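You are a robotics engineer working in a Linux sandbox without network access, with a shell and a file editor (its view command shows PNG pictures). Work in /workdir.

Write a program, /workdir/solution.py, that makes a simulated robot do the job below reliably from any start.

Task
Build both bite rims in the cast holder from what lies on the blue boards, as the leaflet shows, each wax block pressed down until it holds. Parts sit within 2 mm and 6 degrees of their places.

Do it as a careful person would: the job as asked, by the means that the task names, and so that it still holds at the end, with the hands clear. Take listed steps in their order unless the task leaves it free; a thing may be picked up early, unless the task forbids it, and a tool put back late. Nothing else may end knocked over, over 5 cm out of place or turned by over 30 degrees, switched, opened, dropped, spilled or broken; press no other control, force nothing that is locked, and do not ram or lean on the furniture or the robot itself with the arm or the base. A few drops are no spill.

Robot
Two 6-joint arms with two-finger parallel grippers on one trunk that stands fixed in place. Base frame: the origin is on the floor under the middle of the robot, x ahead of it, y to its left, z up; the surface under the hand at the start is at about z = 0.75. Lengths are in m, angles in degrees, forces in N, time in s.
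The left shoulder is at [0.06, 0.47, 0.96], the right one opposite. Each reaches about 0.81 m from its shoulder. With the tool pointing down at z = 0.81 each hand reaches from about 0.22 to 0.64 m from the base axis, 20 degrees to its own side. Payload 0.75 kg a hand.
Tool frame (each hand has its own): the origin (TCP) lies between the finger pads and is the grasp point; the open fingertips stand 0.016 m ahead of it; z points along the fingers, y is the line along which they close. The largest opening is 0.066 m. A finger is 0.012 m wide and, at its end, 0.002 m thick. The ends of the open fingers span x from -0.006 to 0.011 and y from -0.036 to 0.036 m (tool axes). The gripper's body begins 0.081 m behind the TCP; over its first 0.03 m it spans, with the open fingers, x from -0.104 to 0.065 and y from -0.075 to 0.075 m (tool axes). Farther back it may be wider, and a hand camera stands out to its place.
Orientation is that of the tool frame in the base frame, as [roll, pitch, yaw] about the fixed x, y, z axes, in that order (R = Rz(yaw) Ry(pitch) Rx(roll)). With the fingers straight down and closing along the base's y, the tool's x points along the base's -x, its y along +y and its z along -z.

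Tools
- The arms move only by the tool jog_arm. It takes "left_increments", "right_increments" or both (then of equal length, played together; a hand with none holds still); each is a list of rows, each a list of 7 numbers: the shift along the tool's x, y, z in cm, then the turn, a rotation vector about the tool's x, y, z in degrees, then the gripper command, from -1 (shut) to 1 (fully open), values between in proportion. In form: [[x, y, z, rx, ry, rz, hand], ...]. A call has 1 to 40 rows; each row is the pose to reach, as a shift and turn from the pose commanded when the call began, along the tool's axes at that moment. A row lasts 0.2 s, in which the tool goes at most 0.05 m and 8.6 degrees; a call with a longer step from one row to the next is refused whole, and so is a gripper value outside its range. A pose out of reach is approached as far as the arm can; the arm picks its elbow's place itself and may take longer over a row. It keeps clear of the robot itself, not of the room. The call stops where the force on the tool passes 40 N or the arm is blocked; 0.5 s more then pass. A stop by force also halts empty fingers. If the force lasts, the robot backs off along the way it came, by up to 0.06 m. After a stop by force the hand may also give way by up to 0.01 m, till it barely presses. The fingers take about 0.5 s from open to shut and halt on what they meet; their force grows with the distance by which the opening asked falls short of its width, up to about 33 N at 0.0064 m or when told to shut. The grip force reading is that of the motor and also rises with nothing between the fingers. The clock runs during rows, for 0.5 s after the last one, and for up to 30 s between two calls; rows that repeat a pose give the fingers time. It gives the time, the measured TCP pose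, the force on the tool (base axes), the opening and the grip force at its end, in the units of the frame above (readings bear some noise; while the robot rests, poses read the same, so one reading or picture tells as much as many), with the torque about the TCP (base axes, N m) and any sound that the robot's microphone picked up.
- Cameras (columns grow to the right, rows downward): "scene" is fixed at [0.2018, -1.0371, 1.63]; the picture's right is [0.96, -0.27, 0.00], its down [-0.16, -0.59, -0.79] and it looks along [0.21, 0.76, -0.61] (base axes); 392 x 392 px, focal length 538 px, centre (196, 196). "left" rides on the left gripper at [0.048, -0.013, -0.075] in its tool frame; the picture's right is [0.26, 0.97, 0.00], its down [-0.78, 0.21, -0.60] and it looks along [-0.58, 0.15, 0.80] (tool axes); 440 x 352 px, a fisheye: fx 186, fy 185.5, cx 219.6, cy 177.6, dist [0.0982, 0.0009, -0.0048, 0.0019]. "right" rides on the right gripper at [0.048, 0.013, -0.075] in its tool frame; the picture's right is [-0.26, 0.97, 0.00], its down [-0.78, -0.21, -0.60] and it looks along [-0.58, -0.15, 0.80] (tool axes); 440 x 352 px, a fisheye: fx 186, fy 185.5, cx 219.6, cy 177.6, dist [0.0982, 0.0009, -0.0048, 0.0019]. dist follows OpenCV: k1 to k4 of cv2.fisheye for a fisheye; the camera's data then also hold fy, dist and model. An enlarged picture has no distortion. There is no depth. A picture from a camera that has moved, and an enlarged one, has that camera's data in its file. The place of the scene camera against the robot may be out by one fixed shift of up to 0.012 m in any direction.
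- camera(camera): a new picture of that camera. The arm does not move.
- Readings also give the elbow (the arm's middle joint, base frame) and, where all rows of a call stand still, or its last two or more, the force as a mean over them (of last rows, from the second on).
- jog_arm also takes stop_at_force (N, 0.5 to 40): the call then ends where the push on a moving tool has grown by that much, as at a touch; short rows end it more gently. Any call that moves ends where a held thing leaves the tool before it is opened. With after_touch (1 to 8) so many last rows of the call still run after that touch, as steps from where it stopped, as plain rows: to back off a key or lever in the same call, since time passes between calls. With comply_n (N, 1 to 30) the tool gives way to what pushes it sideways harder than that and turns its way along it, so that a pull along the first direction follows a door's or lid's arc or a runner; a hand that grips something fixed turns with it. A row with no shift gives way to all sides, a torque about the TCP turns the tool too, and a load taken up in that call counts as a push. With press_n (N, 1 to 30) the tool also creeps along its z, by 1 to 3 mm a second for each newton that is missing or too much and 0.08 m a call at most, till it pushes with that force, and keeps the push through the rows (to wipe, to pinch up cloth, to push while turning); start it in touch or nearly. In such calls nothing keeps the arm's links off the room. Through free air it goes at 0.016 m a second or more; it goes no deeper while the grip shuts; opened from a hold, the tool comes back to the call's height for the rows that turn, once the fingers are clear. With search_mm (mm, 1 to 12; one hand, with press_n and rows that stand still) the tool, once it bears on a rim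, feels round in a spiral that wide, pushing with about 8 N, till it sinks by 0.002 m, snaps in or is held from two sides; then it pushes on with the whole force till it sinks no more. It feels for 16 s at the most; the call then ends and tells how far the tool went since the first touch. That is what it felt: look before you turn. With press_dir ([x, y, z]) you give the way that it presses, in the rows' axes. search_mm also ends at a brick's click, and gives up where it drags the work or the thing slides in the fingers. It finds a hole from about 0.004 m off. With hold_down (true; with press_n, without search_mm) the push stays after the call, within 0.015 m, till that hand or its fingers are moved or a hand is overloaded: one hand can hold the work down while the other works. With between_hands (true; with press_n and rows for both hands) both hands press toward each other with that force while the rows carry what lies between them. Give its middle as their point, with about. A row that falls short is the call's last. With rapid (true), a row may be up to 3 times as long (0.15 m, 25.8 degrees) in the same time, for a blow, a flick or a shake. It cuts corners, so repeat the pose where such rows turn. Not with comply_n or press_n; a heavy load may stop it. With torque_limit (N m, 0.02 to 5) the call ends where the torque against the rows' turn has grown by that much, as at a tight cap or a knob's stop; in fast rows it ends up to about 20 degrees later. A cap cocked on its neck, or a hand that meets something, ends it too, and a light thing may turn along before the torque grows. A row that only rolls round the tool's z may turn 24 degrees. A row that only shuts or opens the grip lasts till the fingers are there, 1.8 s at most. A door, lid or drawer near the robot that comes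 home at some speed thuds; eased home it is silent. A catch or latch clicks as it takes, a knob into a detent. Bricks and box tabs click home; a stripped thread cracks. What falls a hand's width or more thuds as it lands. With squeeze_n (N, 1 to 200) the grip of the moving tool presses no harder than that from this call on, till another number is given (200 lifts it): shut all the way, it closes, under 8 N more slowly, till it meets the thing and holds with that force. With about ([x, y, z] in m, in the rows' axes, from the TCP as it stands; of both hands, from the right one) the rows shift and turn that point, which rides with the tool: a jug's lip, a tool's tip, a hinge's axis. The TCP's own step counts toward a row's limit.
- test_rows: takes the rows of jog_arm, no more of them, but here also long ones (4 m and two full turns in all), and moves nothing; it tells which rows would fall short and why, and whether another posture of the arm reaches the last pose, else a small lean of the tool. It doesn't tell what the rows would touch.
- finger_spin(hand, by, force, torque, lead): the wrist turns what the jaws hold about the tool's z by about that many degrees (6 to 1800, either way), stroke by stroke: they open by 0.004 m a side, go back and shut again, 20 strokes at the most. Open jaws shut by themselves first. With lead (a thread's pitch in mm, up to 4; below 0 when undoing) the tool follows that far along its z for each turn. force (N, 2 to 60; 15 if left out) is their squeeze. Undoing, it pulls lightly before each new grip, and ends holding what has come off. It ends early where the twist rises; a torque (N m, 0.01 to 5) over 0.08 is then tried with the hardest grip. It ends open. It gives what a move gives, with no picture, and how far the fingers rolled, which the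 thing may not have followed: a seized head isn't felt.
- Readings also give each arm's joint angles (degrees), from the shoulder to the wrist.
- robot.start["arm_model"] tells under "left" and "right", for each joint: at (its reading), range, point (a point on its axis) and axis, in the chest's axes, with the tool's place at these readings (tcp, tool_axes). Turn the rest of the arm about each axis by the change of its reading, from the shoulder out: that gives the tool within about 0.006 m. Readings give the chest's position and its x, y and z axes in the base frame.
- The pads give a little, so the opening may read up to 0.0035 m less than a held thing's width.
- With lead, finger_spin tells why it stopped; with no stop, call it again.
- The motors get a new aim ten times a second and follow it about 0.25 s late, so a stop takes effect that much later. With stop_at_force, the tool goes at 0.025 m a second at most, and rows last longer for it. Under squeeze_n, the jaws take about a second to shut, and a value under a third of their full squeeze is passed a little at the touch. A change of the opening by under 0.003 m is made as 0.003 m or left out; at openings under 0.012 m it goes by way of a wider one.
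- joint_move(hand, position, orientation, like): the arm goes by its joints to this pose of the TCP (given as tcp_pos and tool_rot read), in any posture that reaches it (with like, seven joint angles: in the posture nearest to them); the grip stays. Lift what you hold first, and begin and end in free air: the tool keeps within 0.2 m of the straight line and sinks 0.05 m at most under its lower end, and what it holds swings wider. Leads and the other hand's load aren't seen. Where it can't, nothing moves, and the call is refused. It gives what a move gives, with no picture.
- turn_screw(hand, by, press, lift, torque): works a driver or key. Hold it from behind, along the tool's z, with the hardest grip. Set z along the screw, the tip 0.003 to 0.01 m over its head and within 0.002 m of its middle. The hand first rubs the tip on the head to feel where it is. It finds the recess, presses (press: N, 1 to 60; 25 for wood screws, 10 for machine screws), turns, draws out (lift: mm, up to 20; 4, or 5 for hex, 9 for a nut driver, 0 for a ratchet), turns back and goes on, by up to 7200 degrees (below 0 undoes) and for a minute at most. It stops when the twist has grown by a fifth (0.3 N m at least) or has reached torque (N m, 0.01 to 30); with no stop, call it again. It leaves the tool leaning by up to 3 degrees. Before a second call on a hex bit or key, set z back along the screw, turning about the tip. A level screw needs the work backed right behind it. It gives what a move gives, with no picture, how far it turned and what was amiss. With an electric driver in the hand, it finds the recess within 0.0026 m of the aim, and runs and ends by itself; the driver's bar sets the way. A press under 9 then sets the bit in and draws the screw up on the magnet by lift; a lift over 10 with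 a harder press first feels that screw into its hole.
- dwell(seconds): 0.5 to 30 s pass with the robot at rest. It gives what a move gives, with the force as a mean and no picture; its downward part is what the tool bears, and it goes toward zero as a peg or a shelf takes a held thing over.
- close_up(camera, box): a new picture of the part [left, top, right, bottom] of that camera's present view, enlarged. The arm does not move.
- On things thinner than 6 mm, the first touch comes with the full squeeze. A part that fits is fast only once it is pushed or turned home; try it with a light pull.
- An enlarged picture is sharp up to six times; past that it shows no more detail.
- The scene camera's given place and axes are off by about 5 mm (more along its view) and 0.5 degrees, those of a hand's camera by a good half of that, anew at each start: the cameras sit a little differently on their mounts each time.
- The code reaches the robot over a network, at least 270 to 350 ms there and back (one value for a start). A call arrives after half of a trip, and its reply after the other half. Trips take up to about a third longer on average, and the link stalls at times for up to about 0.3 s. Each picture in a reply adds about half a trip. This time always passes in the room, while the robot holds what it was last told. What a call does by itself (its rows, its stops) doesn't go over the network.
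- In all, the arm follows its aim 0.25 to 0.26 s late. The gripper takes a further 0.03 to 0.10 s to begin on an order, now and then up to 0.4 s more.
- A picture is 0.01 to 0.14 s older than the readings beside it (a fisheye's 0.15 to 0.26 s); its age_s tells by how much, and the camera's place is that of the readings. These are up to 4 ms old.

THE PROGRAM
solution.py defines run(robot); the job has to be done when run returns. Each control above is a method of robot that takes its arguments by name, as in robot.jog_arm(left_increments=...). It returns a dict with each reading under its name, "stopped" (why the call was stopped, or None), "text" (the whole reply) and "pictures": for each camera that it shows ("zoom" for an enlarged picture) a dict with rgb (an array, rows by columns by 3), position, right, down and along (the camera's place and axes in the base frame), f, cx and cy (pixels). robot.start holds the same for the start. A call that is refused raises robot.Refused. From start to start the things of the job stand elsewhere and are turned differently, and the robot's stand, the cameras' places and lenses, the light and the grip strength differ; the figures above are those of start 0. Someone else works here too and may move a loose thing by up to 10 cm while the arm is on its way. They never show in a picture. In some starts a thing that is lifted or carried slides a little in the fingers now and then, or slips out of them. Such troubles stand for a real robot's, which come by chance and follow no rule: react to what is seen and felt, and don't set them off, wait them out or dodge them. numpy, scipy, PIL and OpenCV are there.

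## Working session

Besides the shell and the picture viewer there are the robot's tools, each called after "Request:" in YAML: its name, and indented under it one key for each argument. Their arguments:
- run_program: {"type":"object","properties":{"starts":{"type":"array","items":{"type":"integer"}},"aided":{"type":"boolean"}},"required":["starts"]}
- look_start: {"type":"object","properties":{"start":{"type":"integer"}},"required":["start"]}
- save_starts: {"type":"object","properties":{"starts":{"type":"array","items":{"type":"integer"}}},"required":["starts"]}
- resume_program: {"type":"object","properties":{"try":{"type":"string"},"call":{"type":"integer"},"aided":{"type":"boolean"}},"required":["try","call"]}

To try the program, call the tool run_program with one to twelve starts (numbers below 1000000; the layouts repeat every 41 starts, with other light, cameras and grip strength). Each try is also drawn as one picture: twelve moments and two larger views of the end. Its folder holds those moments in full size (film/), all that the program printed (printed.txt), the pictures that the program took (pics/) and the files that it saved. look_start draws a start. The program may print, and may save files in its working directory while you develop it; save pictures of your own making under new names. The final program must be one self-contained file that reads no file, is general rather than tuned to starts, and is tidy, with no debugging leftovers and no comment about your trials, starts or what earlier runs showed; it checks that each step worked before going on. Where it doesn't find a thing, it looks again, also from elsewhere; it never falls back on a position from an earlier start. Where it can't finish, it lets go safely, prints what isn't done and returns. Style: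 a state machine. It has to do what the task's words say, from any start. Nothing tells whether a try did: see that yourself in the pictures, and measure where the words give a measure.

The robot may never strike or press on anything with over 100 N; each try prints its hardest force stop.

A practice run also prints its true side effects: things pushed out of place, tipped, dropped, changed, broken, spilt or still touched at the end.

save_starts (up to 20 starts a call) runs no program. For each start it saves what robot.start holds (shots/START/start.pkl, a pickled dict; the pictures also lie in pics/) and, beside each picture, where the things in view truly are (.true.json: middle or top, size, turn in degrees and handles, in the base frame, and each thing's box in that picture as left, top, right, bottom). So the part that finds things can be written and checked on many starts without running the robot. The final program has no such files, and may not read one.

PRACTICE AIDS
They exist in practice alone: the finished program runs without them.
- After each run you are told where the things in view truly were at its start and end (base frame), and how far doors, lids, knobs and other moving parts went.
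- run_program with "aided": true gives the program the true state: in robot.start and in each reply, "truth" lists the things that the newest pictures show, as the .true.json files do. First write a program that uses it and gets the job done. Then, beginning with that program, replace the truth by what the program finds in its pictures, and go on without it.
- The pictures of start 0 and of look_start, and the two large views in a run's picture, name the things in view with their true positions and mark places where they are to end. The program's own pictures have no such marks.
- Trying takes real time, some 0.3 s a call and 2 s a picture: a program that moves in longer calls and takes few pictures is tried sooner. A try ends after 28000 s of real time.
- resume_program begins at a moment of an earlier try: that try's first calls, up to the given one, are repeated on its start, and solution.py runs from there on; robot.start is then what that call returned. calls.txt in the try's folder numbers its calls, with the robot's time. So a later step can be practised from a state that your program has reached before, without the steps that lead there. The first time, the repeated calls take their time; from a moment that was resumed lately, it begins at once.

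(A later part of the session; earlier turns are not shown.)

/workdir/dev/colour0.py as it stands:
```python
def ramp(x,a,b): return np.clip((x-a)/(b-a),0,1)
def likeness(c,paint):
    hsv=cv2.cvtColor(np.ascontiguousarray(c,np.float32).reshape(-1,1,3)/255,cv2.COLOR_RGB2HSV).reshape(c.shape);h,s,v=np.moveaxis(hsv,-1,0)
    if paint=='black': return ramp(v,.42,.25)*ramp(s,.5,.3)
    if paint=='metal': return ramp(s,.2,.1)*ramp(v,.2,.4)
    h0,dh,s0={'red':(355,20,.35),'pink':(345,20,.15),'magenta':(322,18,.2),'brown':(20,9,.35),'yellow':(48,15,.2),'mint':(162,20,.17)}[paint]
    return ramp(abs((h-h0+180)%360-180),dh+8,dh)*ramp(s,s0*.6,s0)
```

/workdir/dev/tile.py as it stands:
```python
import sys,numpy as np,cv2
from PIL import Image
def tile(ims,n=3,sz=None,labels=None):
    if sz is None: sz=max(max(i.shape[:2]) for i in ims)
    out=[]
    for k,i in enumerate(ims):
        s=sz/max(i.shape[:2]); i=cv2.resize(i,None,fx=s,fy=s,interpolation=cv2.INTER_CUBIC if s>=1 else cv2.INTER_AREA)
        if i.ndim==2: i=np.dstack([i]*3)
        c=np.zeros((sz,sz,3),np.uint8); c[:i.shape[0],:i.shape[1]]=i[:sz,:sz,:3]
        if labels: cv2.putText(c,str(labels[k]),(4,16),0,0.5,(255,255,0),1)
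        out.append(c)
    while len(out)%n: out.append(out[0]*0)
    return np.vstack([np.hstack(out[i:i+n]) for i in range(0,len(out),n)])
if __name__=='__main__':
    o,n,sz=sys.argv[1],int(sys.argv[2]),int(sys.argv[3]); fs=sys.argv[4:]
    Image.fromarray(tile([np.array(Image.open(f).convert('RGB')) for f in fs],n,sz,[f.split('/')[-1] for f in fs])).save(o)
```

```bash
cd /workdir; cat src/h_calibrate.py src/i_parts.py
```

```text
ROUGH, FINE = (3, 2, 1.2, 0.6, 0.3), (1.5, 0.8, 0.4, 0.3)


def best_fit(pictures, shape, guesses, others, doubt, widths):
    """Fits a shape from each guess (room poses) and returns the body that suits the pictures best."""
    bodies = [Body(shape, inv(pictures[0].T) @ guess) for guess in guesses]
    for body in bodies:
        fit(pictures, [body, *others], [Link(None, body, body.T, doubt)], widths)
    return max(bodies, key=lambda body: body.score)


def sight_holder(arm, centre):
    """Searches a new picture for the holder; returns the pictures and the holder as a body, or None."""
    wide, others = arm.picture(), [arm.fingers()]
    guesses = guess_holder(wide, others[0], centre)
    pictures = [wide, arm.close_up(apply(guesses[0], HOLDER.corners))]
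    body = best_fit(pictures, HOLDER, guesses, others, within(8, 4), ROUGH)
    return (pictures, body) if body.score > 0.45 and body.seen > 0.3 else None


def sight_part(shape, arm, picture, centre, half):
    """Yields the rating and room pose of each likely part of this shape in an enlarged picture."""
    fingers = arm.fingers()
    for guesses in guess_part(shape, picture, fingers, centre, half):
        body = best_fit([picture], shape, guesses, [fingers], within([5, 5, 3], [8, 8, 10]), ROUGH)
        inside, ring = coverage(picture, body, [fingers])
        if picture.shows(apply(body.T, shape.corners)).all():
            yield body.score * (inside - 0.5 * ring), picture.T @ body.T


# ------------------------------------------------------------------ calibration

@dataclass
class Sighting:
    """Where an arm's camera saw the holder and the fingers, in its own frame."""
    arm: Arm
    q: np.ndarray
    picture: Picture
    holder: np.ndarray
    fingers: np.ndarray = None


def calibrate(arms, sightings):
    """Sets the arms' errors so that all sightings agree. Returns the holder's pose and the misfit of each sighting."""
    def holder_at(x):
        return pose([x[0], x[1], TABLE], rot(2, x[2]))

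    def misfits(x):
        for arm, errors in zip(arms, x[3:].reshape(2, -1)):
            arm.errors = errors * arm.ERROR_SPREAD
        return np.array([gap_between(holder_at(x), s.arm.camera(s.q) @ s.holder, HOLDER.middle)
                         for s in sightings]) / [0.3, 0.3, 0.4, 0.2, 0.2, 0.12]

    def residuals(x):
        rows = [misfits(x).ravel(), x[3:]]
        for arm in arms:
            own = [s for s in sightings if s.arm is arm]
            rows.append(np.mean([(arm.tool(s.q) - arm.shoulder @ forward(s.q))[:3, 3] for s in own], 0) / (3 * MM))
            rows += [twist(arm.lens() @ s.fingers) / spread(0.3, 0.3) for s in own if s.fingers is not None]
        return np.concatenate(rows)

    seen = sightings[0].arm.camera(sightings[0].q) @ sightings[0].holder
    start = np.r_[seen[:2, 3], yaw_of(seen), np.concatenate([arm.errors / arm.ERROR_SPREAD for arm in arms])]
    x = least_squares(residuals, start, x_scale="jac", loss="soft_l1", f_scale=2.5, ftol=1e-4).x
    return holder_at(x), np.linalg.norm(misfits(x), axis=1)


def sight_fingers(sighting):
    body = Body(fingers_shape(66), inv(sighting.arm.lens()))
    fit([sighting.picture], [body], [Link(None, body, body.T, within(3, 0.25))], (4, 3, 2, 1, 0.5, 0.3))
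    sighting.fingers = body.T if body.score > 0.5 else None


# ------------------------------------------------------------------ the parts and how to hold them

UPRIGHT_LEANS, ALL_LEANS = range(-56, 57, 8), range(-176, 180, 8)


@dataclass(eq=False)
class Grip:
    """The tool's pose in a part's frame, and the part's width between the fingers."""
    T: np.ndarray
    width: float
    cost: float


def grips_at(x, y, z, direction, width, cost=0.0, leans=UPRIGHT_LEANS):
    """Grips with the fingertips about a point (mm), closing along a direction (degrees from x), at many leans."""
    grips = []
    for turn, lean in itertools.product((90, 270), leans):
        R = rot(2, direction + turn) @ rot(1, lean) @ DOWN
        tip = np.array([x, y, z + 4.85 * abs(R[2, 0]) * (leans is UPRIGHT_LEANS)]) * MM
        grips.append(Grip(pose(tip - R @ TIP, R), width * MM, cost))
    return grips


def arch_grips(angles, z, width, cost):
    """Grips that pinch the arch at these angles along it."""
    stations = [(*on_arch(angle), cost + ((angle - 90) / 45) ** 2) for angle in angles]
    return [grip for point, out, extra in stations
            for grip in grips_at(*point, z, math.degrees(math.atan2(out[1], out[0])), width, extra)]


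@dataclass(eq=False)
class Part:
    """A thing of the job. It belongs at `seat` on its base, and is lowered there by way of the heights `hovers`."""
    name: str
    shape: Shape
    base: "Part" = None
    seat: np.ndarray = None
    grips: list = ()
    hovers: tuple = ()
    wax: bool = False
    symmetric: bool = False
    rolling_grips: list = ()
    rolls: list = ()
    T: np.ndarray = None
    offset: np.ndarray = None
    stagings: int = 0

    def nominal(self):
        """Its place in the holder's frame."""
        return np.eye(4) if self.base is None else self.base.nominal() @ self.seat

    def corners(self):
        return apply(self.T, self.shape.corners)

    def middle(self):
        return apply(self.T, self.shape.middle)

    def twins(self, T):
        """The poses that look the same as this one."""
        return [T @ pose(rotation=rot(2, turn)) for turn in ((0, 180) if self.symmetric else (0,))]


def leaflet(holder):
    """The parts in the order in which they are put on."""
    def at(x, y, z):
        return pose(np.array([x, y, z]) * MM)

    def cast(name, shape, x):
        return Part(name, shape, holder, at(x, 0, POCKET_FLOOR),
                    grips_at(0, 8, 6.5, 0, 58) + grips_at(0, 0.5, 6.5, 90, 57, 1.5), (7,))

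    def bars(paint, length, base, hovers):
        shape, grips = bar_shape(paint, length), grips_at(0, 0, 3.5, 0, 10) + grips_at(0, 0, 3.5, 90, length, 1.5)
        return [Part(f"{which} {paint} block", shape, base, at(x, LEG_END - length / 2, PLATE_HEIGHT), grips, hovers,
                     wax=True, symmetric=True, rolling_grips=grips_at(0, 0, 6, 90, length, 1.5, ALL_LEANS),
                     rolls=[rot(1, angle) for angle in (90, -90, 180)])
                for which, x in (("first", -LEG), ("second", LEG))]

    mint = cast("mint cast", cast_shape("mint", False), -POCKET)
    yellow = cast("yellow cast", cast_shape("yellow", True), POCKET)
    upper = Part("upper baseplate", baseplate_shape("magenta", True), mint, at(0, 0, PLATE_LIFT),
                 grips_at(0, 8, 3, 0, 55) + arch_grips((30, 60, 90, 120, 150), 3.5, 15, 3), (9,))
    lower = Part("lower baseplate", baseplate_shape("brown", False), yellow, at(0, 0, PLATE_LIFT),
                 grips_at(0, 8, 3, 0, 55) + arch_grips((22, 158), 3.5, 15, 2), (19, 8))
    curved = Part("curved block", curved_shape(), upper, at(0, 0, PLATE_HEIGHT),
                  arch_grips((30, 50, 70, 90, 110, 130, 150), 3.5, 10, 0), (2.6,), wax=True)
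    return [mint, upper, curved, *bars("red", 24, upper, (15, 2.6)), yellow, lower, *bars("pink", 29, lower, (2.6,))]


# ------------------------------------------------------------------ what is where

CONVINCING = {"mint": 0.3, "yellow": 0.3, "magenta": 0.3, "brown": 0.3, "red": 0.45, "pink": 0.28}


def around(point, half):
    return point + half * np.array([(1, 1, 0), (1, -1, 0), (-1, 1, 0), (-1, -1, 0)])


def levelled(T, height):
    return pose([T[0, 3], T[1, 3], height], rot(2, yaw_of(T)))


class Floor:
    """A map of where the pictures showed bare bench or bare board."""

    ORIGIN, CELL, SIZE = np.array([0.14, -0.7]), 2 * MM, (350, 700)

    def __init__(self):
        self.cells = self.ORIGIN + np.moveaxis(np.indices(self.SIZE), 0, -1) * self.CELL
        self.votes, self.weight = np.zeros((2, *self.SIZE)), np.full((2, *self.SIZE), 1e-9)
        self.update()

    def add(self, picture, blinds):
        covered = cv2.dilate(silhouette(picture, [blinds]), np.ones((9, 9)))
        for n, (height, paint) in enumerate(((0, "bench"), (BOARD, "blue"))):
            points = apply(inv(picture.T), np.dstack([self.cells, np.full(self.SIZE, TABLE + height)]))
            free = cv2.remap(covered, picture.project(points).astype(np.float32), None, cv2.INTER_NEAREST) == 0
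            weight = picture.shows(points) * free * np.linalg.norm(points, axis=2) ** -6
            self.votes[n] += weight * likeness(picture.sample(points), paint)
            self.weight[n] += weight
        self.update()

    def update(self):
        bench, board = (self.votes / self.weight > 0.4).astype(np.uint8)
        board = cv2.morphologyEx(board, cv2.MORPH_OPEN, np.ones((9, 9)))
        self.cluttered = cv2.morphologyEx(bench | board, cv2.MORPH_CLOSE, np.ones((33, 33))) == 0
        self.cluttered[:board.any(1).argmax() + 60] = False
        self.heights = TABLE + BOARD * cv2.morphologyEx(board, cv2.MORPH_CLOSE, np.ones((21, 21)))
        bench[:board.any(1).argmax()] = 0
        self.room, on_board, self.from_boards = [self.CELL * cv2.distanceTransform(mask, cv2.DIST_L2, 5)
                                                 for mask in (bench & ~board, board, 1 - board)]
        self.room += on_board

    def at(self, points):
        cell = np.clip(np.round((points[..., :2] - self.ORIGIN) / self.CELL).astype(int), 0, np.array(self.SIZE) - 1)
        return cell[..., 0], cell[..., 1]

    def skyline(self, things):
        """The heights of the bench with these things on it."""
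        heights = self.heights.astype(np.float32)
        for corners in sorted((thing.corners() for thing in things), key=lambda corners: corners[:, 2].max()):
            outline = cv2.convexHull(np.c_[self.at(corners)[::-1]].astype(np.int32))
            cv2.fillConvexPoly(heights, outline, corners[:, 2].max())
        return cv2.dilate(heights, np.ones((13, 13)))

    def spots(self, radius):
        """Level places with this much bare room around them."""
        chosen = np.zeros(self.SIZE, bool)
        chosen[::12, ::12] = True
        chosen &= (self.room > radius) & (self.from_boards < 0.12)
        return np.c_[self.cells[chosen], self.heights[chosen]]


class Bench:
    """The poses of all things: `T` in the room, and `offset` on its base for a part that is in its place."""

    def __init__(self):
        self.holder = Part("cast holder", HOLDER)
        self.parts = leaflet(self.holder)
        self.floor = Floor()

    def known(self):
        return [thing for thing in (self.holder, *self.parts) if thing.T is not None]

    def riders(self, thing):
        return [part for part in self.parts if part.base is thing and part.offset is not None]

    def move(self, thing, T):
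        thing.T = T
        for part in self.riders(thing):
            self.move(part, T @ part.offset)

    def fix(self, part):
        """Records a part as sitting on its base."""
        part.offset = levelled(inv(part.base.T) @ part.T, part.seat[2, 3])
        self.move(part, part.base.T @ part.offset)

    def unfix(self, part):
        """Records a part as loose again. Wax that holds stays on it."""
        part.offset = None
        for rider in self.riders(part):
            if not rider.wax:
                self.unfix(rider)

    def place_of(self, part):
        """Where a part belongs: midway between its place on its base and its place on the holder."""
        on_base = part.base.T @ part.seat
        half = twist(inv(on_base) @ self.holder.T @ part.nominal()) * [0.5, 0.5, 0, 0, 0, 0.5]
        return on_base @ untwist(half)

    def miss(self, part):
        """How far a part is from its place: across and up (mm), and turned (degrees)."""
        gap = min((gap_between(np.eye(4), inv(self.place_of(part)) @ T, part.shape.middle) for T in part.twins(part.T)),
                  key=lambda gap: abs(gap[3:]).sum())
        return np.linalg.norm(gap[:2]), gap[2], np.linalg.norm(gap[3:])

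    def track(self, arm, picture, part, doubt, widths, at_holder=False):
        """Fits a part, expected within `doubt`, and if asked what it is to sit on. Returns the fitted bodies."""
        eye, holder, base = inv(picture.T), self.holder, part.base
        self.move(holder, levelled(holder.T, TABLE))
        bodies = {thing: Body(thing.shape, eye @ thing.T, fixed=True) for thing in self.known()
                  if np.linalg.norm(thing.middle() - part.middle()) < 0.15 or thing is holder or thing is base}
        links = [Link(None, bodies[part], bodies[part].T, doubt)]
        carriers = [part]
        if at_holder:
            links.append(Link(None, bodies[holder], bodies[holder].T, within([3, 3, 0.7], [0.2, 0.2, 2])))
            if base is not holder:
                carriers.append(base)
                links.append(Link(bodies[holder], bodies[base], base.nominal(), within([1, 1, 0.15], [0.2, 0.2, 1.5])))
        links += [Link(bodies[carrier], bodies[block], block.offset, within([0.3, 0.3, 0.15], 0.4))
                  for carrier in carriers for block in self.riders(carrier) if block.wax and block in bodies]
        for link in links:
            link.body.fixed = False
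        fit([picture], [arm.fingers(), *bodies.values()], links, widths)
        return {thing: body for thing, body in bodies.items() if not body.fixed}

    def adopt(self, picture, part, bodies):
        """Takes over the poses that `track` found."""
        if self.holder in bodies:
            self.move(self.holder, picture.T @ bodies[self.holder].T)
        if part.base in bodies and part.base is not self.holder:
            part.base.T = picture.T @ bodies[part.base].T
            self.fix(part.base)
        self.move(part, picture.T @ bodies[part].T)

    def scan(self, arm, centre, shapes):
        """Searches the bench about a point for loose parts of these shapes. Returns (rating, shape, pose) of each."""
        overview, finds = arm.close_up(around(centre, 0.12)), []
        self.floor.add(overview, arm.fingers())
        for shape in shapes:
            enough, middle = CONVINCING[shape.paint[0]], centre + (shape.middle[2] + 3 * MM) * UP
            for rating, T in sight_part(shape, arm, overview, middle, 0.13):
                spot = apply(T, shape.middle)
                if rating > 0.6 * enough and not self.taken(spot, shape):
                    finds += [(rating, shape, T) for rating, T in
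                              sight_part(shape, arm, arm.close_up(around(spot, 0.035)), spot, 0.03) if rating > enough]
        return finds

    def taken(self, spot, shape):
        """Whether a known part of this paint already lies at a spot."""
        return any(part.shape.paint[0] == shape.paint[0] and
                   part.shape.touches(apply(inv(part.T), [np.r_[spot[:2], part.corners()[:, 2].min()]]))[-1]
                   for part in self.parts if part.T is not None)

    def assign(self, finds):
        """Gives each part that is missing the best find of its shape; those far from the boards count less."""
        def merit(find):
            rating, shape, T = find
            return rating - 2 * max(self.floor.from_boards[self.floor.at(apply(T, shape.middle))] - 0.1, 0)

        for part in self.parts:
            for _, shape, T in sorted(finds, key=merit, reverse=True):
                if part.T is None and shape is part.shape and not self.taken(apply(T, shape.middle), shape):
                    self.move(part, T)
```

```bash
cd /workdir; cat src/j_plan.py
```

```text
# ------------------------------------------------------------------ planning

@functools.lru_cache(maxsize=None)
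def finger_points(opening):
    points = fingers_shape(opening).points
    return points[(points[:, 2] > 0) | (np.arange(len(points)) % 5 == 0)]


class Route:
    """The costs of all ways to bring a part to its place: with one hold, or setting it down to take another."""

    STAGING_COST, SEAT_WEIGHT = 7, 1.5

    def __init__(self, arms, bench, part):
        self.bench, self.part = bench, part
        self.others = [thing for thing in bench.known() if thing is not part]
        self.skyline = bench.floor.skyline(self.others)
        self.cluttered = bench.floor.cluttered & (self.skyline < TABLE + MM)
        toppled = tilt_of(part.T) > 50
        self.holds = list(itertools.product(arms, part.grips + part.rolling_grips if toppled else part.grips))
        self.stages, crowding = self.find_stages([np.eye(3), *part.rolls] if toppled else [np.eye(3)])
        at_stage = np.array([self.posture_cost(hold, self.stages) for hold in self.holds]).T
        self.from_hold = at_seat = self.seat_costs(self.holds).min(0)
        for _ in range(3):
            self.from_stage = (at_stage + self.from_hold).min(1) + crowding + self.STAGING_COST + 2 * part.stagings
            self.from_hold = np.minimum(at_seat, (at_stage + self.from_stage[:, None]).min(0, initial=np.inf))

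    def find_stages(self, rolls):
        """Poses in which the part can be set down, and the cost of their nearness to other things."""
        shape, stances = self.part.shape, []
        for R, yaw in itertools.product(rolls, range(0, 360, 30)):
            corners = shape.corners @ (rot(2, yaw) @ R).T
            stances.append(pose(-np.r_[corners[:, :2].mean(0), corners[:, 2].min()], rot(2, yaw) @ R))
        radius = np.linalg.norm((shape.high - shape.low)[:2]) / 2
        spots = self.bench.floor.spots(radius + 6 * MM)
        edges = np.concatenate([apply(other.T, other.shape.points[::4]) for other in self.others])
        gaps = np.array([np.linalg.norm((edges - spot)[:, :2], axis=1).min() - radius for spot in spots])
        chosen = np.flatnonzero(gaps > 12 * MM)
        chosen = chosen[::math.ceil(len(chosen) * len(stances) / 3000) or 1]
        stages = np.array([shifted(stance, spot) for spot in spots[chosen] for stance in stances]).reshape(-1, 4, 4)
        return stages, np.repeat(3 * ramp(gaps[chosen], 0.035, 0.012), len(stances))

    def posture_cost(self, hold, poses):
        """The cost of a hold at one or many poses of the part: for strain, lean, and room for the hand's body."""
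        arm, grip = hold
        tools = poses @ grip.T
        lean = np.degrees(np.arctan2(-tools[..., 2, 0], -tools[..., 2, 2]))
        body = np.swapaxes(tools[..., :3, :3] @ BODY.T + tools[..., :3, 3:], -1, -2)
        cells = self.bench.floor.at(body)
        room = (body[..., 2] - self.skyline[cells]).min(-1)
        cost = (strain(arm.joints(tools)) + strain(arm.joints(tools + pose(0.04 * UP) - np.eye(4)))) / 2
        cost = cost + grip.cost + ((lean + 6) / 22) ** 2 + 20 * ramp(room, 0.016, 0) ** 2
        cost = cost + 8 * (self.cluttered[cells] & (body[..., 2] < CRUISE)).any(-1)
        return np.where((arm.sign * tools[..., 1, 3] > -0.25) & (room > 0) & (abs(lean) < 65), cost, np.inf)

    def finger_cost(self, grip, T, play):
        """The cost of how near the fingers, opened by `play`, come to the bench and to other things."""
        floor = self.bench.floor
        points = apply(T @ grip.T, finger_points(round(min(grip.width + play, WIDEST) / MM)))
        underside = apply(T, self.part.shape.corners)[:, 2].min()
        ground = min((TABLE, TABLE + BOARD), key=lambda level: abs(level - underside))
        above = (points[:, 2] - floor.heights[floor.at(points)]).min() + np.clip(ground - underside, -4 * MM, 4 * MM)
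        return 30 * ramp(above, 1.5 * MM, -2.5 * MM) + sum(
            other.shape.touches(apply(inv(other.T), points)) @ [25, 2, 0.5]
            for other in self.others if np.linalg.norm((other.T - T)[:3, 3]) < 0.17)

    def costs(self, holds, T, play):
        """The whole cost of each hold with the part at T."""
        costs = np.array([self.posture_cost(hold, T) for hold in holds])
        for n in np.flatnonzero(np.isfinite(costs)):
            costs[n] += self.finger_cost(holds[n][1], T, play)
        return costs

    def seat_costs(self, holds):
        """The cost of seating the part with each hold, for each of the poses that its place allows."""
        goals = self.part.twins(self.bench.place_of(self.part))
        return self.SEAT_WEIGHT * np.array([self.costs(holds, T, 7 * MM) for T in goals])

    def best_hold(self, present):
        """The arm and grip with which to pick the part up; the present ones are kept if they are nearly as good."""
        costs = self.costs(self.holds, self.part.T, 12 * MM) + self.from_hold
        costs -= [2 * (hold == present) for hold in self.holds]
        if not np.isfinite(costs.min()):
            raise Setback(f"no hand can bring the {self.part.name} to its place")
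        return self.holds[costs.argmin()]

    def best_stage(self, hold, forced=False):
        """Where to set the held part down, or None if it is best seated as it is held."""
        costs = np.r_[np.inf if forced else self.seat_costs([hold]).min(),
                      self.posture_cost(hold, self.stages) + self.from_stage]
        if not np.isfinite(costs.min()):
            raise Setback(f"there is no place to bring the {self.part.name}")
        return [None, *self.stages][costs.argmin()]
```

```bash
cd /workdir; cat src/k_job.py; cat dev/hook.py dev/vis.py dev/build.sh
```

```text
# ------------------------------------------------------------------ the job

HOLDER_VIEWS = ((0.21, 0, 0), (0.19, -70, 15), (0.21, -140, -12), (0.2, 140, 15), (0.19, 70, -18))
SURVEY = ((0.59, 0.08), (0.43, 0.08), (0.27, 0.08), (0.27, 0.28), (0.43, 0.28), (0.59, 0.28),
          (0.59, 0.48), (0.43, 0.48), (0.27, 0.48))
SEEN_WELL = 0.35
PATIENCE = 8


class Job:
    """The state machine. Each state is a method that returns the next one, or raises a Setback."""

    def __init__(self, robot):
        self.robot = robot
        self.arms = [Arm(robot, side) for side in ("left", "right")]
        self.bench = Bench()
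        self.arm, self.part, self.grip, self.held, self.stage = self.arms[0], None, None, None, None
        self.setbacks, self.upset = collections.Counter(), False

    def run(self):
        state = self.prepare
        while state:
            try:
                state = state()
            except (Setback, self.robot.Refused) as trouble:
                print(f"Setback in {state.__name__}: {trouble}")
                self.setbacks[self.part] += 1
                self.upset |= isinstance(trouble, Upset)
                if state == self.give_up:
                    break
                state = self.recover if self.setbacks[self.part] <= PATIENCE else self.give_up
        missing = [part.name for part in self.bench.parts if part.offset is None]
        print("Not done: " + ", ".join(missing) if missing else "Both bite rims are built.")

    # -- steps that several states share

    def use(self, arm):
        if arm is not self.arm:
            self.arm.park()
        self.arm = arm

    def route(self):
        return Route(self.arms, self.bench, self.part)

    def hold(self):
        return self.arm, Grip(inv(self.held), self.grip.width, self.grip.cost)

    def load(self):
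        return np.zeros((0, 3)) if self.held is None else apply(self.held, self.part.shape.corners)

    def look_from(self, target, distance, spin=0, sway=0):
        """Brings the camera to a view of the target, if this arm can."""
        T = self.arm.view(target, distance, spin, sway)
        if T is not None:
            self.arm.travel(T, self.load())
        return T is not None

    def nearest_arm(self, point):
        return min(self.arms, key=lambda arm: np.linalg.norm(arm.shoulder[:3, 3] - point))

    def feel(self):
        """Brings the pose of the held part up to date."""
        if self.held is not None:
            self.bench.move(self.part, self.arm.tool() @ self.held)

    def observe(self, doubt, widths=FINE, at_holder=False, rolls=()):
        """Takes a picture of the present part and corrects its pose, and those of its base and the holder if asked."""
        arm, part, bench = self.arm, self.part, self.bench
        self.feel()
        focus = part.corners()
        if at_holder:
            focus = np.r_[focus, around(apply(bench.holder.T, [np.sign(part.nominal()[0, 3]) * POCKET * MM, 0, 0.015]), 0.03)]
        picture, start, fits = arm.close_up(focus), part.T, []
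        for R in (np.eye(3), *rolls):
            part.T = start @ pose(part.shape.middle, R) @ pose(-part.shape.middle)
            fits.append(bench.track(arm, picture, part, doubt, widths, at_holder))
        part.T, bodies = start, max(fits, key=lambda bodies: bodies[part].score + 0.05 * (bodies is fits[0]))
        self.scores = [body.score for body in bodies.values()] + [f[part].score for f in fits[:4 * bool(rolls)]]
        for thing, trouble in ((bench.holder, Upset), (part, Setback)):
            if thing in bodies and bodies[thing].score < SEEN_WELL:
                raise trouble(f"the {thing.name} is not where it was expected")
        bench.adopt(picture, part, bodies)
        if self.held is not None:
            self.held = inv(arm.tool()) @ part.T

    def bring(self, T, height, tolerance=None):
        """Moves the held part straight to a height (mm) above a pose."""
        goal = shifted(T @ inv(self.held), height * MM * UP)
        self.arm.slide(goal)
        if tolerance:
            self.arm.settle(goal, apply(self.held, self.part.shape.middle), tolerance)
        self.feel()

    def let_go(self):
        self.feel()
        self.held = None
        self.arm.grip(self.grip.width + 9 * MM)
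        self.arm.slide(shifted(self.arm.tool(), 0.045 * UP))

    # -- states: getting to know the bench

    def prepare(self):
        for arm in self.arms:
            arm.sync()
            arm.park()
        return self.calibrate

    def calibrate(self):
        sightings, centre = [], np.array([0.47, 0.03, TABLE])
        for arm in self.arms:
            self.use(arm)
            for view in HOLDER_VIEWS:
                found = self.look_from(centre, *view) and sight_holder(arm, centre)
                if found:
                    (wide, _), body = found
                    sightings.append(Sighting(arm, arm.q, wide, body.T))
                    centre = np.r_[(wide.T @ body.T)[:2, 3], TABLE]
            if sum(sighting.arm is arm for sighting in sightings) < 2:
                raise Setback(f"the {arm.side} camera has not found the holder")
        calibrate(self.arms, sightings)
        for sighting in sightings:
            sight_fingers(sighting)
        holder, self.misfits = calibrate(self.arms, sightings)
        if self.misfits.max() > 12:
            raise Setback("the views of the holder disagree")
        self.bench.move(self.bench.holder, holder)
        return self.survey

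    def survey(self):
        bench, finds = self.bench, []
        shapes = list(dict.fromkeys(part.shape for part in bench.parts if part.T is None))
        spin = (0, 60, -60)[self.setbacks[self.part] % 3]
        for arm in sorted(self.arms, key=lambda arm: arm is not self.arm):
            self.use(arm)
            arm.opening = WIDEST
            for x, y in SURVEY:
                centre = np.array([x, arm.sign * y, TABLE])
                if self.look_from(centre, 0.26, spin):
                    finds += bench.scan(arm, centre, shapes)
        self.finds = finds
        bench.assign(finds)
        return self.choose

    def search(self):
        """Looks for the present part around the place where it was last."""
        bench, part = self.bench, self.part
        if part.T is not None:
            centre, part.T = np.r_[part.middle()[:2], TABLE], None
            self.use(self.nearest_arm(centre))
            self.arm.opening = WIDEST
            for distance, spin in ((0.24, 0), (0.26, 90), (0.26, -90)):
                if part.T is None and self.look_from(centre, distance, spin):
                    bench.assign(bench.scan(self.arm, centre, [part.shape]))
        return self.survey if part.T is None else self.choose

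    def review(self):
        """Finds the holder anew and sees whether all that was built is still in its place."""
        bench, centre = self.bench, self.bench.holder.T[:3, 3]
        if self.held is None:
            self.use(self.nearest_arm(centre))
            self.arm.opening = WIDEST
        for view in HOLDER_VIEWS:
            found = self.look_from(centre, *view) and sight_holder(self.arm, centre)
            if found:
                (wide, _), body = found
                bench.move(bench.holder, levelled(wide.T @ body.T, TABLE))
                self.upset = False
                return self.search if self.held is None else self.carry
        raise Setback("the holder cannot be found")

    # -- states: putting one part on

    def choose(self):
        self.part = next((part for part in self.bench.parts if part.offset is None), None)
        self.grip = None
        if self.part is None:
            return self.finish
        if self.part.T is None:
            raise Setback(f"the {self.part.name} has not been found")
        return self.approach

    def approach(self):
        part = self.part
        for _ in range(3):
            hold = self.route().best_hold((self.arm, self.grip))
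            if hold == (self.arm, self.grip):
                break
            self.use(hold[0])
            self.grip = hold[1]
            self.arm.opening = min(self.grip.width + 14 * MM, WIDEST)
            self.arm.travel(shifted(part.T @ self.grip.T, 0.05 * UP))
            self.observe(within(4, 6), ROUGH, rolls=part.rolls)
        return self.grasp

    def grasp(self):
        arm, part, grip = self.arm, self.part, self.grip
        arm.slide(shifted(part.T @ grip.T, 0.018 * UP))
        self.observe(within(1.5, 2))
        arm.settle(shifted(part.T @ grip.T, 0.018 * UP), tolerance=2)
        arm.slide(part.T @ grip.T)
        arm.settle(part.T @ grip.T, tolerance=1)
        arm.grip(0)
        if not -4 * MM < arm.width - grip.width < 2 * MM:
            raise Setback(f"the fingers have not closed on the {part.name}")
        self.held, arm.snapped = inv(arm.tool()) @ part.T, False
        arm.slide(shifted(arm.tool(), 0.03 * UP))
        self.observe(within(2, 4), ROUGH)
        return self.carry

    def carry(self):
        part, route = self.part, self.route()
        self.stage = route.best_stage(self.hold())
        if self.stage is not None:
            return self.set_down
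        self.held = part.twins(self.held)[route.seat_costs([self.hold()]).argmin()]
        self.arm.travel(shifted(self.bench.place_of(part) @ inv(self.held), 0.04 * UP), self.load())
        return self.align

    def set_down(self):
        stage = self.stage
        self.part.stagings += 1
        self.arm.travel(shifted(stage @ inv(self.held), 0.015 * UP), self.load())
        self.observe(within(2, 4), ROUGH)
        self.bring(stage, 4, 2)
        self.bring(stage, -1)
        self.let_go()
        self.observe(within(3, 5), ROUGH)
        return self.choose

    def align(self):
        part, bench = self.part, self.bench
        self.observe(within(2, 4), ROUGH, at_holder=True)
        for height in part.hovers:
            for attempt in range(4):
                self.bring(bench.place_of(part), height, 0.7 if height == part.hovers[-1] else 0.9)
                self.observe(within(0.6, 1.5), at_holder=True)
                across, up, turned = bench.miss(part)
                if across < 0.7 + 0.15 * attempt + 0.3 * (height != part.hovers[-1]) and turned < 2.5:
                    break
            else:
                raise Setback(f"the {part.name} cannot be brought over its place")
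        return self.press if part.wax else self.lower

    def lower(self):
        arm, part = self.arm, self.part
        self.bring(self.bench.place_of(part), 0)
        arm.press(apply(self.held, part.shape.middle), [4])
        self.feel()
        if self.bench.miss(part)[1] > 2.5:
            raise Setback(f"the {part.name} does not go down")
        return self.release

    def press(self):
        arm, part = self.arm, self.part
        arm.press(apply(self.held, part.shape.middle), [6, 10, 14, 19, 25])
        if not arm.snapped:
            raise Setback(f"the {part.name} does not take hold")
        return self.release

    def release(self):
        part, bench = self.part, self.bench
        self.let_go()
        self.observe(within(1, 2), at_holder=True)
        across, up, turned = bench.miss(part)
        if not self.arm.snapped and (across > 1.7 or up > 2.2 or turned > 4):
            raise Setback(f"the {part.name} is not in its place")
        bench.fix(part)
        return self.choose

    # -- states: setbacks and the end

    def recover(self):
        """Gets the hand clear, and takes the job up again from what there is to see."""
        arm, part = self.arm, self.part
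        self.feel()
        if self.held is not None and arm.width > self.grip.width - 5 * MM:
            arm.slide(shifted(arm.tool(), 0.025 * UP))
            if self.upset:
                return self.review
            if self.setbacks[part] % 3:
                return self.carry
            self.stage = self.route().best_stage(self.hold(), forced=True)
            return self.set_down
        if arm.opening == 0:
            arm.grip(self.grip.width + 9 * MM)
        self.held = None
        arm.slide(shifted(arm.tool(), max(CRUISE - apply(arm.tool(), TIP)[2], 0) * UP))
        arm.sync()
        self.grip = None
        if self.bench.holder.T is None:
            return self.calibrate
        return self.review if self.upset else self.search if part else self.survey

    def give_up(self):
        if self.held is not None:
            self.let_go()
        return self.finish

    def finish(self):
        self.arm.park()


def run(robot):
    Job(robot).run()

# ---- development only
import pickle as _pk, time as _tm, traceback as _tb
np.set_printoptions(precision=1,suppress=True,linewidth=200,sign=' ',floatmode='fixed')
LOG=[];TRUTH={'clock':0};NOTES=[]
TRUENAME={'mint cast':'mint upper jaw cast','yellow cast':'yellow lower jaw cast','curved block':'curved wax block','cast holder':'twin cast holder'}
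class Recorder:
    def __init__(s,robot):
        s._r=robot;s.start=robot.start;s.Refused=robot.Refused;LOG.append(dict(call='start',reply=robot.start));TRUTH['last']=robot.start.get('truth')
    def __getattr__(s,name):
        def f(**kw):
            e=dict(call=name,kw=kw,cpu=_tm.process_time(),real=_tm.time());LOG.append(e)
            try: r=getattr(s._r,name)(**kw)
            except s.Refused as x: e['refused']=str(x);raise
            e['reply']=r;TRUTH['last']=r.get('truth') or TRUTH.get('last');TRUTH['clock']=r.get('clock',TRUTH['clock'])
            for l in r.get('text','').splitlines():
                if any(k in l.lower() for k in('sound','click','thud','heard','stopped')): say('   !!',l)
            return r
        return f
_out=open('trace.txt','w')
def say(*a): print('%4d %4d'%(len(LOG)-1,TRUTH['clock']),*a,file=_out,flush=True)
def truth_of(part):
    n=TRUENAME.get(part.name) or ('straight %s wax block'%part.name.split()[1] if part.symmetric else part.name)
    c=[t for t in TRUTH.get('last') or [] if t['name']==n]
    return min(c,key=lambda t:np.linalg.norm(np.array(t['centre'])-apply(part.T,part.shape.middle))) if c else None
def versus(part):
    t=truth_of(part) if part.T is not None else None
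    if not t: return ''
    P=part.corners();m=180 if part.symmetric else 360
    return 'err%s yaw%5.1f tilt %.1f/%.1f'%((apply(part.T,part.shape.middle)-t['centre'])*1e3,(yaw_of(part.T)-t['yaw']+m/2)%m-m/2,tilt_of(part.T),t['tilt'])
def _wrap(cls,name,after):
    f=getattr(cls,name)
    def g(s,*a,**k):
        n=len(LOG)
        try: r=f(s,*a,**k)
        except Setback as x:
            if not getattr(x,'said',0): say('  XX',name,x,np.array(getattr(s,'scores',[]))*100 if name=='observe' else '',versus(s.part) if name=='observe' else '');x.said=1
            raise
        after(s,r,len(LOG)-n,*a,**k);return r
    g.__name__=name;setattr(cls,name,g)
def _miss(b,p): return min((gap_between(np.eye(4),inv(b.place_of(p))@T,p.shape.middle) for T in p.twins(p.T)),key=lambda g:abs(g[3:]).sum())
def _obs(s,r,n,doubt,widths=None,at_holder=False,**k):
    b=s.bench
    say('    obs',(np.array(s.scores)*100).astype(int),versus(s.part),*(('miss',_miss(b,s.part),'H',versus(b.holder)[:20]) if at_holder else ()),*(('held',gap_between(np.eye(4),s.held@s.grip.T,TIP)) if s.held is not None and not at_holder else ()))
    A=(b.holder,*b.parts);NOTES.append(dict(n=len(LOG)-1,part=b.parts.index(s.part),T=[None if p.T is None else p.T.copy() for p in A],built=[p.offset is not None or p is b.holder for p in A],side=s.arm.side,errors=s.arm.errors.copy(),held=s.held,at_holder=at_holder))
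_wrap(Job,'observe',_obs)
_wrap(Arm,'settle',lambda s,r,n,T,point=TIP,*a,**k:n and say('    settle',n,'calls',gap_between(T,s.tool(),point)))
_wrap(Arm,'grip',lambda s,r,n,o:say('    grip %.1f -> %.1f'%(o*1e3,s.width*1e3)))
_wrap(Arm,'press',lambda s,r,n,*a,**k:say('    press',n-1,[e['reply'].get(s.side+'_mean force') for e in LOG[-n:]][-2]))
_wrap(Route,'best_hold',lambda s,r,n,present:r!=present and say('  hold',s.part.name,r[0].side,'w %.0f'%(r[1].width*1e3),'lean %.0f'%np.degrees(np.arcsin(-(s.part.T@r[1].T)[2,0])),'q',r[0].joints(s.part.T@r[1].T)))
_wrap(Route,'best_stage',lambda s,r,n,*a,**k:r is not None and say('  stage',r[:3,3]*1e3,'%.0f %.0f'%(yaw_of(r),tilt_of(r))))
_wrap(Job,'calibrate',lambda s,r,n:say('calibrated',s.misfits,versus(s.bench.holder)))
def _sv(s,r,n):
    for p in s.bench.parts: say('  found',p.name,None if p.T is None else p.middle()*1e3,' '.join('%.2f@%d,%d'%(v,*apply(T,p.shape.middle)[:2]*1e3) for v,sh,T in s.finds if sh is p.shape))
_wrap(Job,'survey',_sv)
for _n in('choose','approach','grasp','align','lower','press'): _wrap(Job,_n,lambda *a:0)
for _n in('search','recover','set_down','release'): _wrap(Job,_n,lambda s,r,n,*a,_n=_n:say('done',_n,s.part and s.part.name,s.part.middle()*1e3 if s.part and s.part.T is not None else None))
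_run=run
def run(robot):
    try: _run(Recorder(robot))
    except Exception: _tb.print_exc()
    finally:
        for e in LOG:
            for p in e.get('reply',{}).get('pictures',{}).values(): p['rgb']=cv2.imencode('.png',np.asarray(p['rgb']))[1]
        _pk.dump(LOG,open('log.pkl','wb'));_pk.dump(NOTES,open('notes.pkl','wb'));print('calls',len(LOG),'cpu %.0f'%_tm.process_time())
import sys,pickle,time,glob,os; sys.path.insert(0,'/workdir/dev')
from PIL import Image
from tile import tile
for f in sorted(glob.glob('/workdir/src/*.py')): exec(compile(open(f).read(),f,'exec'))
if 'likeness' not in globals(): exec(open('/workdir/dev/colour0.py').read())
np.set_printoptions(precision=2,suppress=True,linewidth=200)
def u8(rgb,g=.8): return np.clip(255*(np.maximum(rgb,0)/255)**g,0,255).astype('u1')
def draw(pic,bodies,S=1,crop=None,text=None):
    im=cv2.resize(u8(pic.rgb),None,fx=S,fy=S,interpolation=cv2.INTER_CUBIC)
    tri=np.concatenate([apply(b.T,b.shape.triangles) for b in bodies]);U=[]
    for b in bodies:
        o=Outline(b,tri,[pic])
        if len(o.index)<4: continue
        o.scan([pic],1*MM);sure=o.misses(.3*MM)[1];uv=(pic.project(o.points)+.5)*S-.5
        if not b.fixed: U.append(uv)
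        for p,s in zip(uv,sure): cv2.circle(im,tuple((p*16).astype(int)),int(10*S**.7),(0,255,0) if s>.5 else (255,255,0) if b.fixed else (255,0,255),-1,cv2.LINE_AA,4)
    if crop and U:
        U=np.concatenate(U);c=(U.min(0)+U.max(0))/2;h=max(np.ptp(U,axis=0).max()*.6,30);im=cv2.getRectSubPix(im,(int(2*h),int(2*h)),tuple(map(float,c)))
    return im
def show(ims,n=4,sz=440,labels=None,out='/workdir/view/a.png'): Image.fromarray(tile(ims,n,sz,labels)).save(out)
def load(run):
    L=pickle.load(open(f'/workdir/runs/{run}/log.pkl','rb'))
    for e in L:
        for p in e.get('reply',{}).get('pictures',{}).values():
            if p['rgb'].ndim<3: p['rgb']=cv2.imdecode(p['rgb'],-1)
    return L
def true_pose(t,shape): 
    T=pose(t['centre'],rot(2,t['yaw']));return T@pose(-shape.middle)
class Rb:
    def __init__(s,L): s.start=L[0]['reply']
def replay(L):
    """yields (entry, arm) with the arm's readings up to date"""
    arms={s:Arm(Rb(L),s) for s in('left','right')}
    for e in L[1:]:
        if 'reply' not in e: continue
        if 'left_tcp_pos' in e['reply']:
            for a in arms.values(): a.read(e['reply'])
        yield e,arms
S11=[0,1,2,3,4,5,7,8,10,12,14,16]
SHAPES={'mint upper jaw cast':cast_shape('mint',False),'yellow lower jaw cast':cast_shape('yellow',True),'upper baseplate':baseplate_shape('magenta',True),'lower baseplate':baseplate_shape('brown',False),'curved wax block':curved_shape(),'straight red wax block':bar_shape('red',24),'straight pink wax block':bar_shape('pink',29)}
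PAINT={k:v.paint[0] for k,v in SHAPES.items()}
def mask_of(pic,body,erode=0):
    m=np.zeros(pic.rgb.shape[:2],'u1');P=apply(body.T,body.shape.triangles)
    if (unit(P)[...,2]<.3).any() and pic.dist is None: P=P[(unit(P)[...,2]>.3).all(1)]
    for t in pic.project(P): cv2.fillConvexPoly(m,np.round(np.clip(t,-2000,2000)*16).astype(np.int32),1,8,4)
    if erode>0: m=cv2.erode(m,np.ones((2*erode+1,)*2))
    if erode<0: m=cv2.dilate(m,np.ones((1-2*erode,)*2))
    return m>0
def notes(run): return pickle.load(open(f'/workdir/runs/{run}/notes.pkl','rb'))
def shot(L,n): return list(L[n]['reply']['pictures'].values())[0]
def scene(L,N,n,which=None):
    """pictures and bodies of the observation that ended at call n"""
    note=[x for x in N if x['n']==n][0];a=Arm(Rb(L),note['side']);a.errors=note['errors']
    k=n
    while L[k]['call'] in('camera','close_up'): k-=1
    a.read(L[k]['reply']);pics=[Picture(shot(L,i),a.gain,a.camera()) for i in range(k+1,n+1)]
    h=Part('cast holder',HOLDER);P=[h,*leaflet(h)]
    for p,T in zip(P,note['T']): p.T=T
    return a,pics,P,note
#!/bin/sh
cd /workdir; cat src/*.py $@ > solution.py; python -m py_compile solution.py
```

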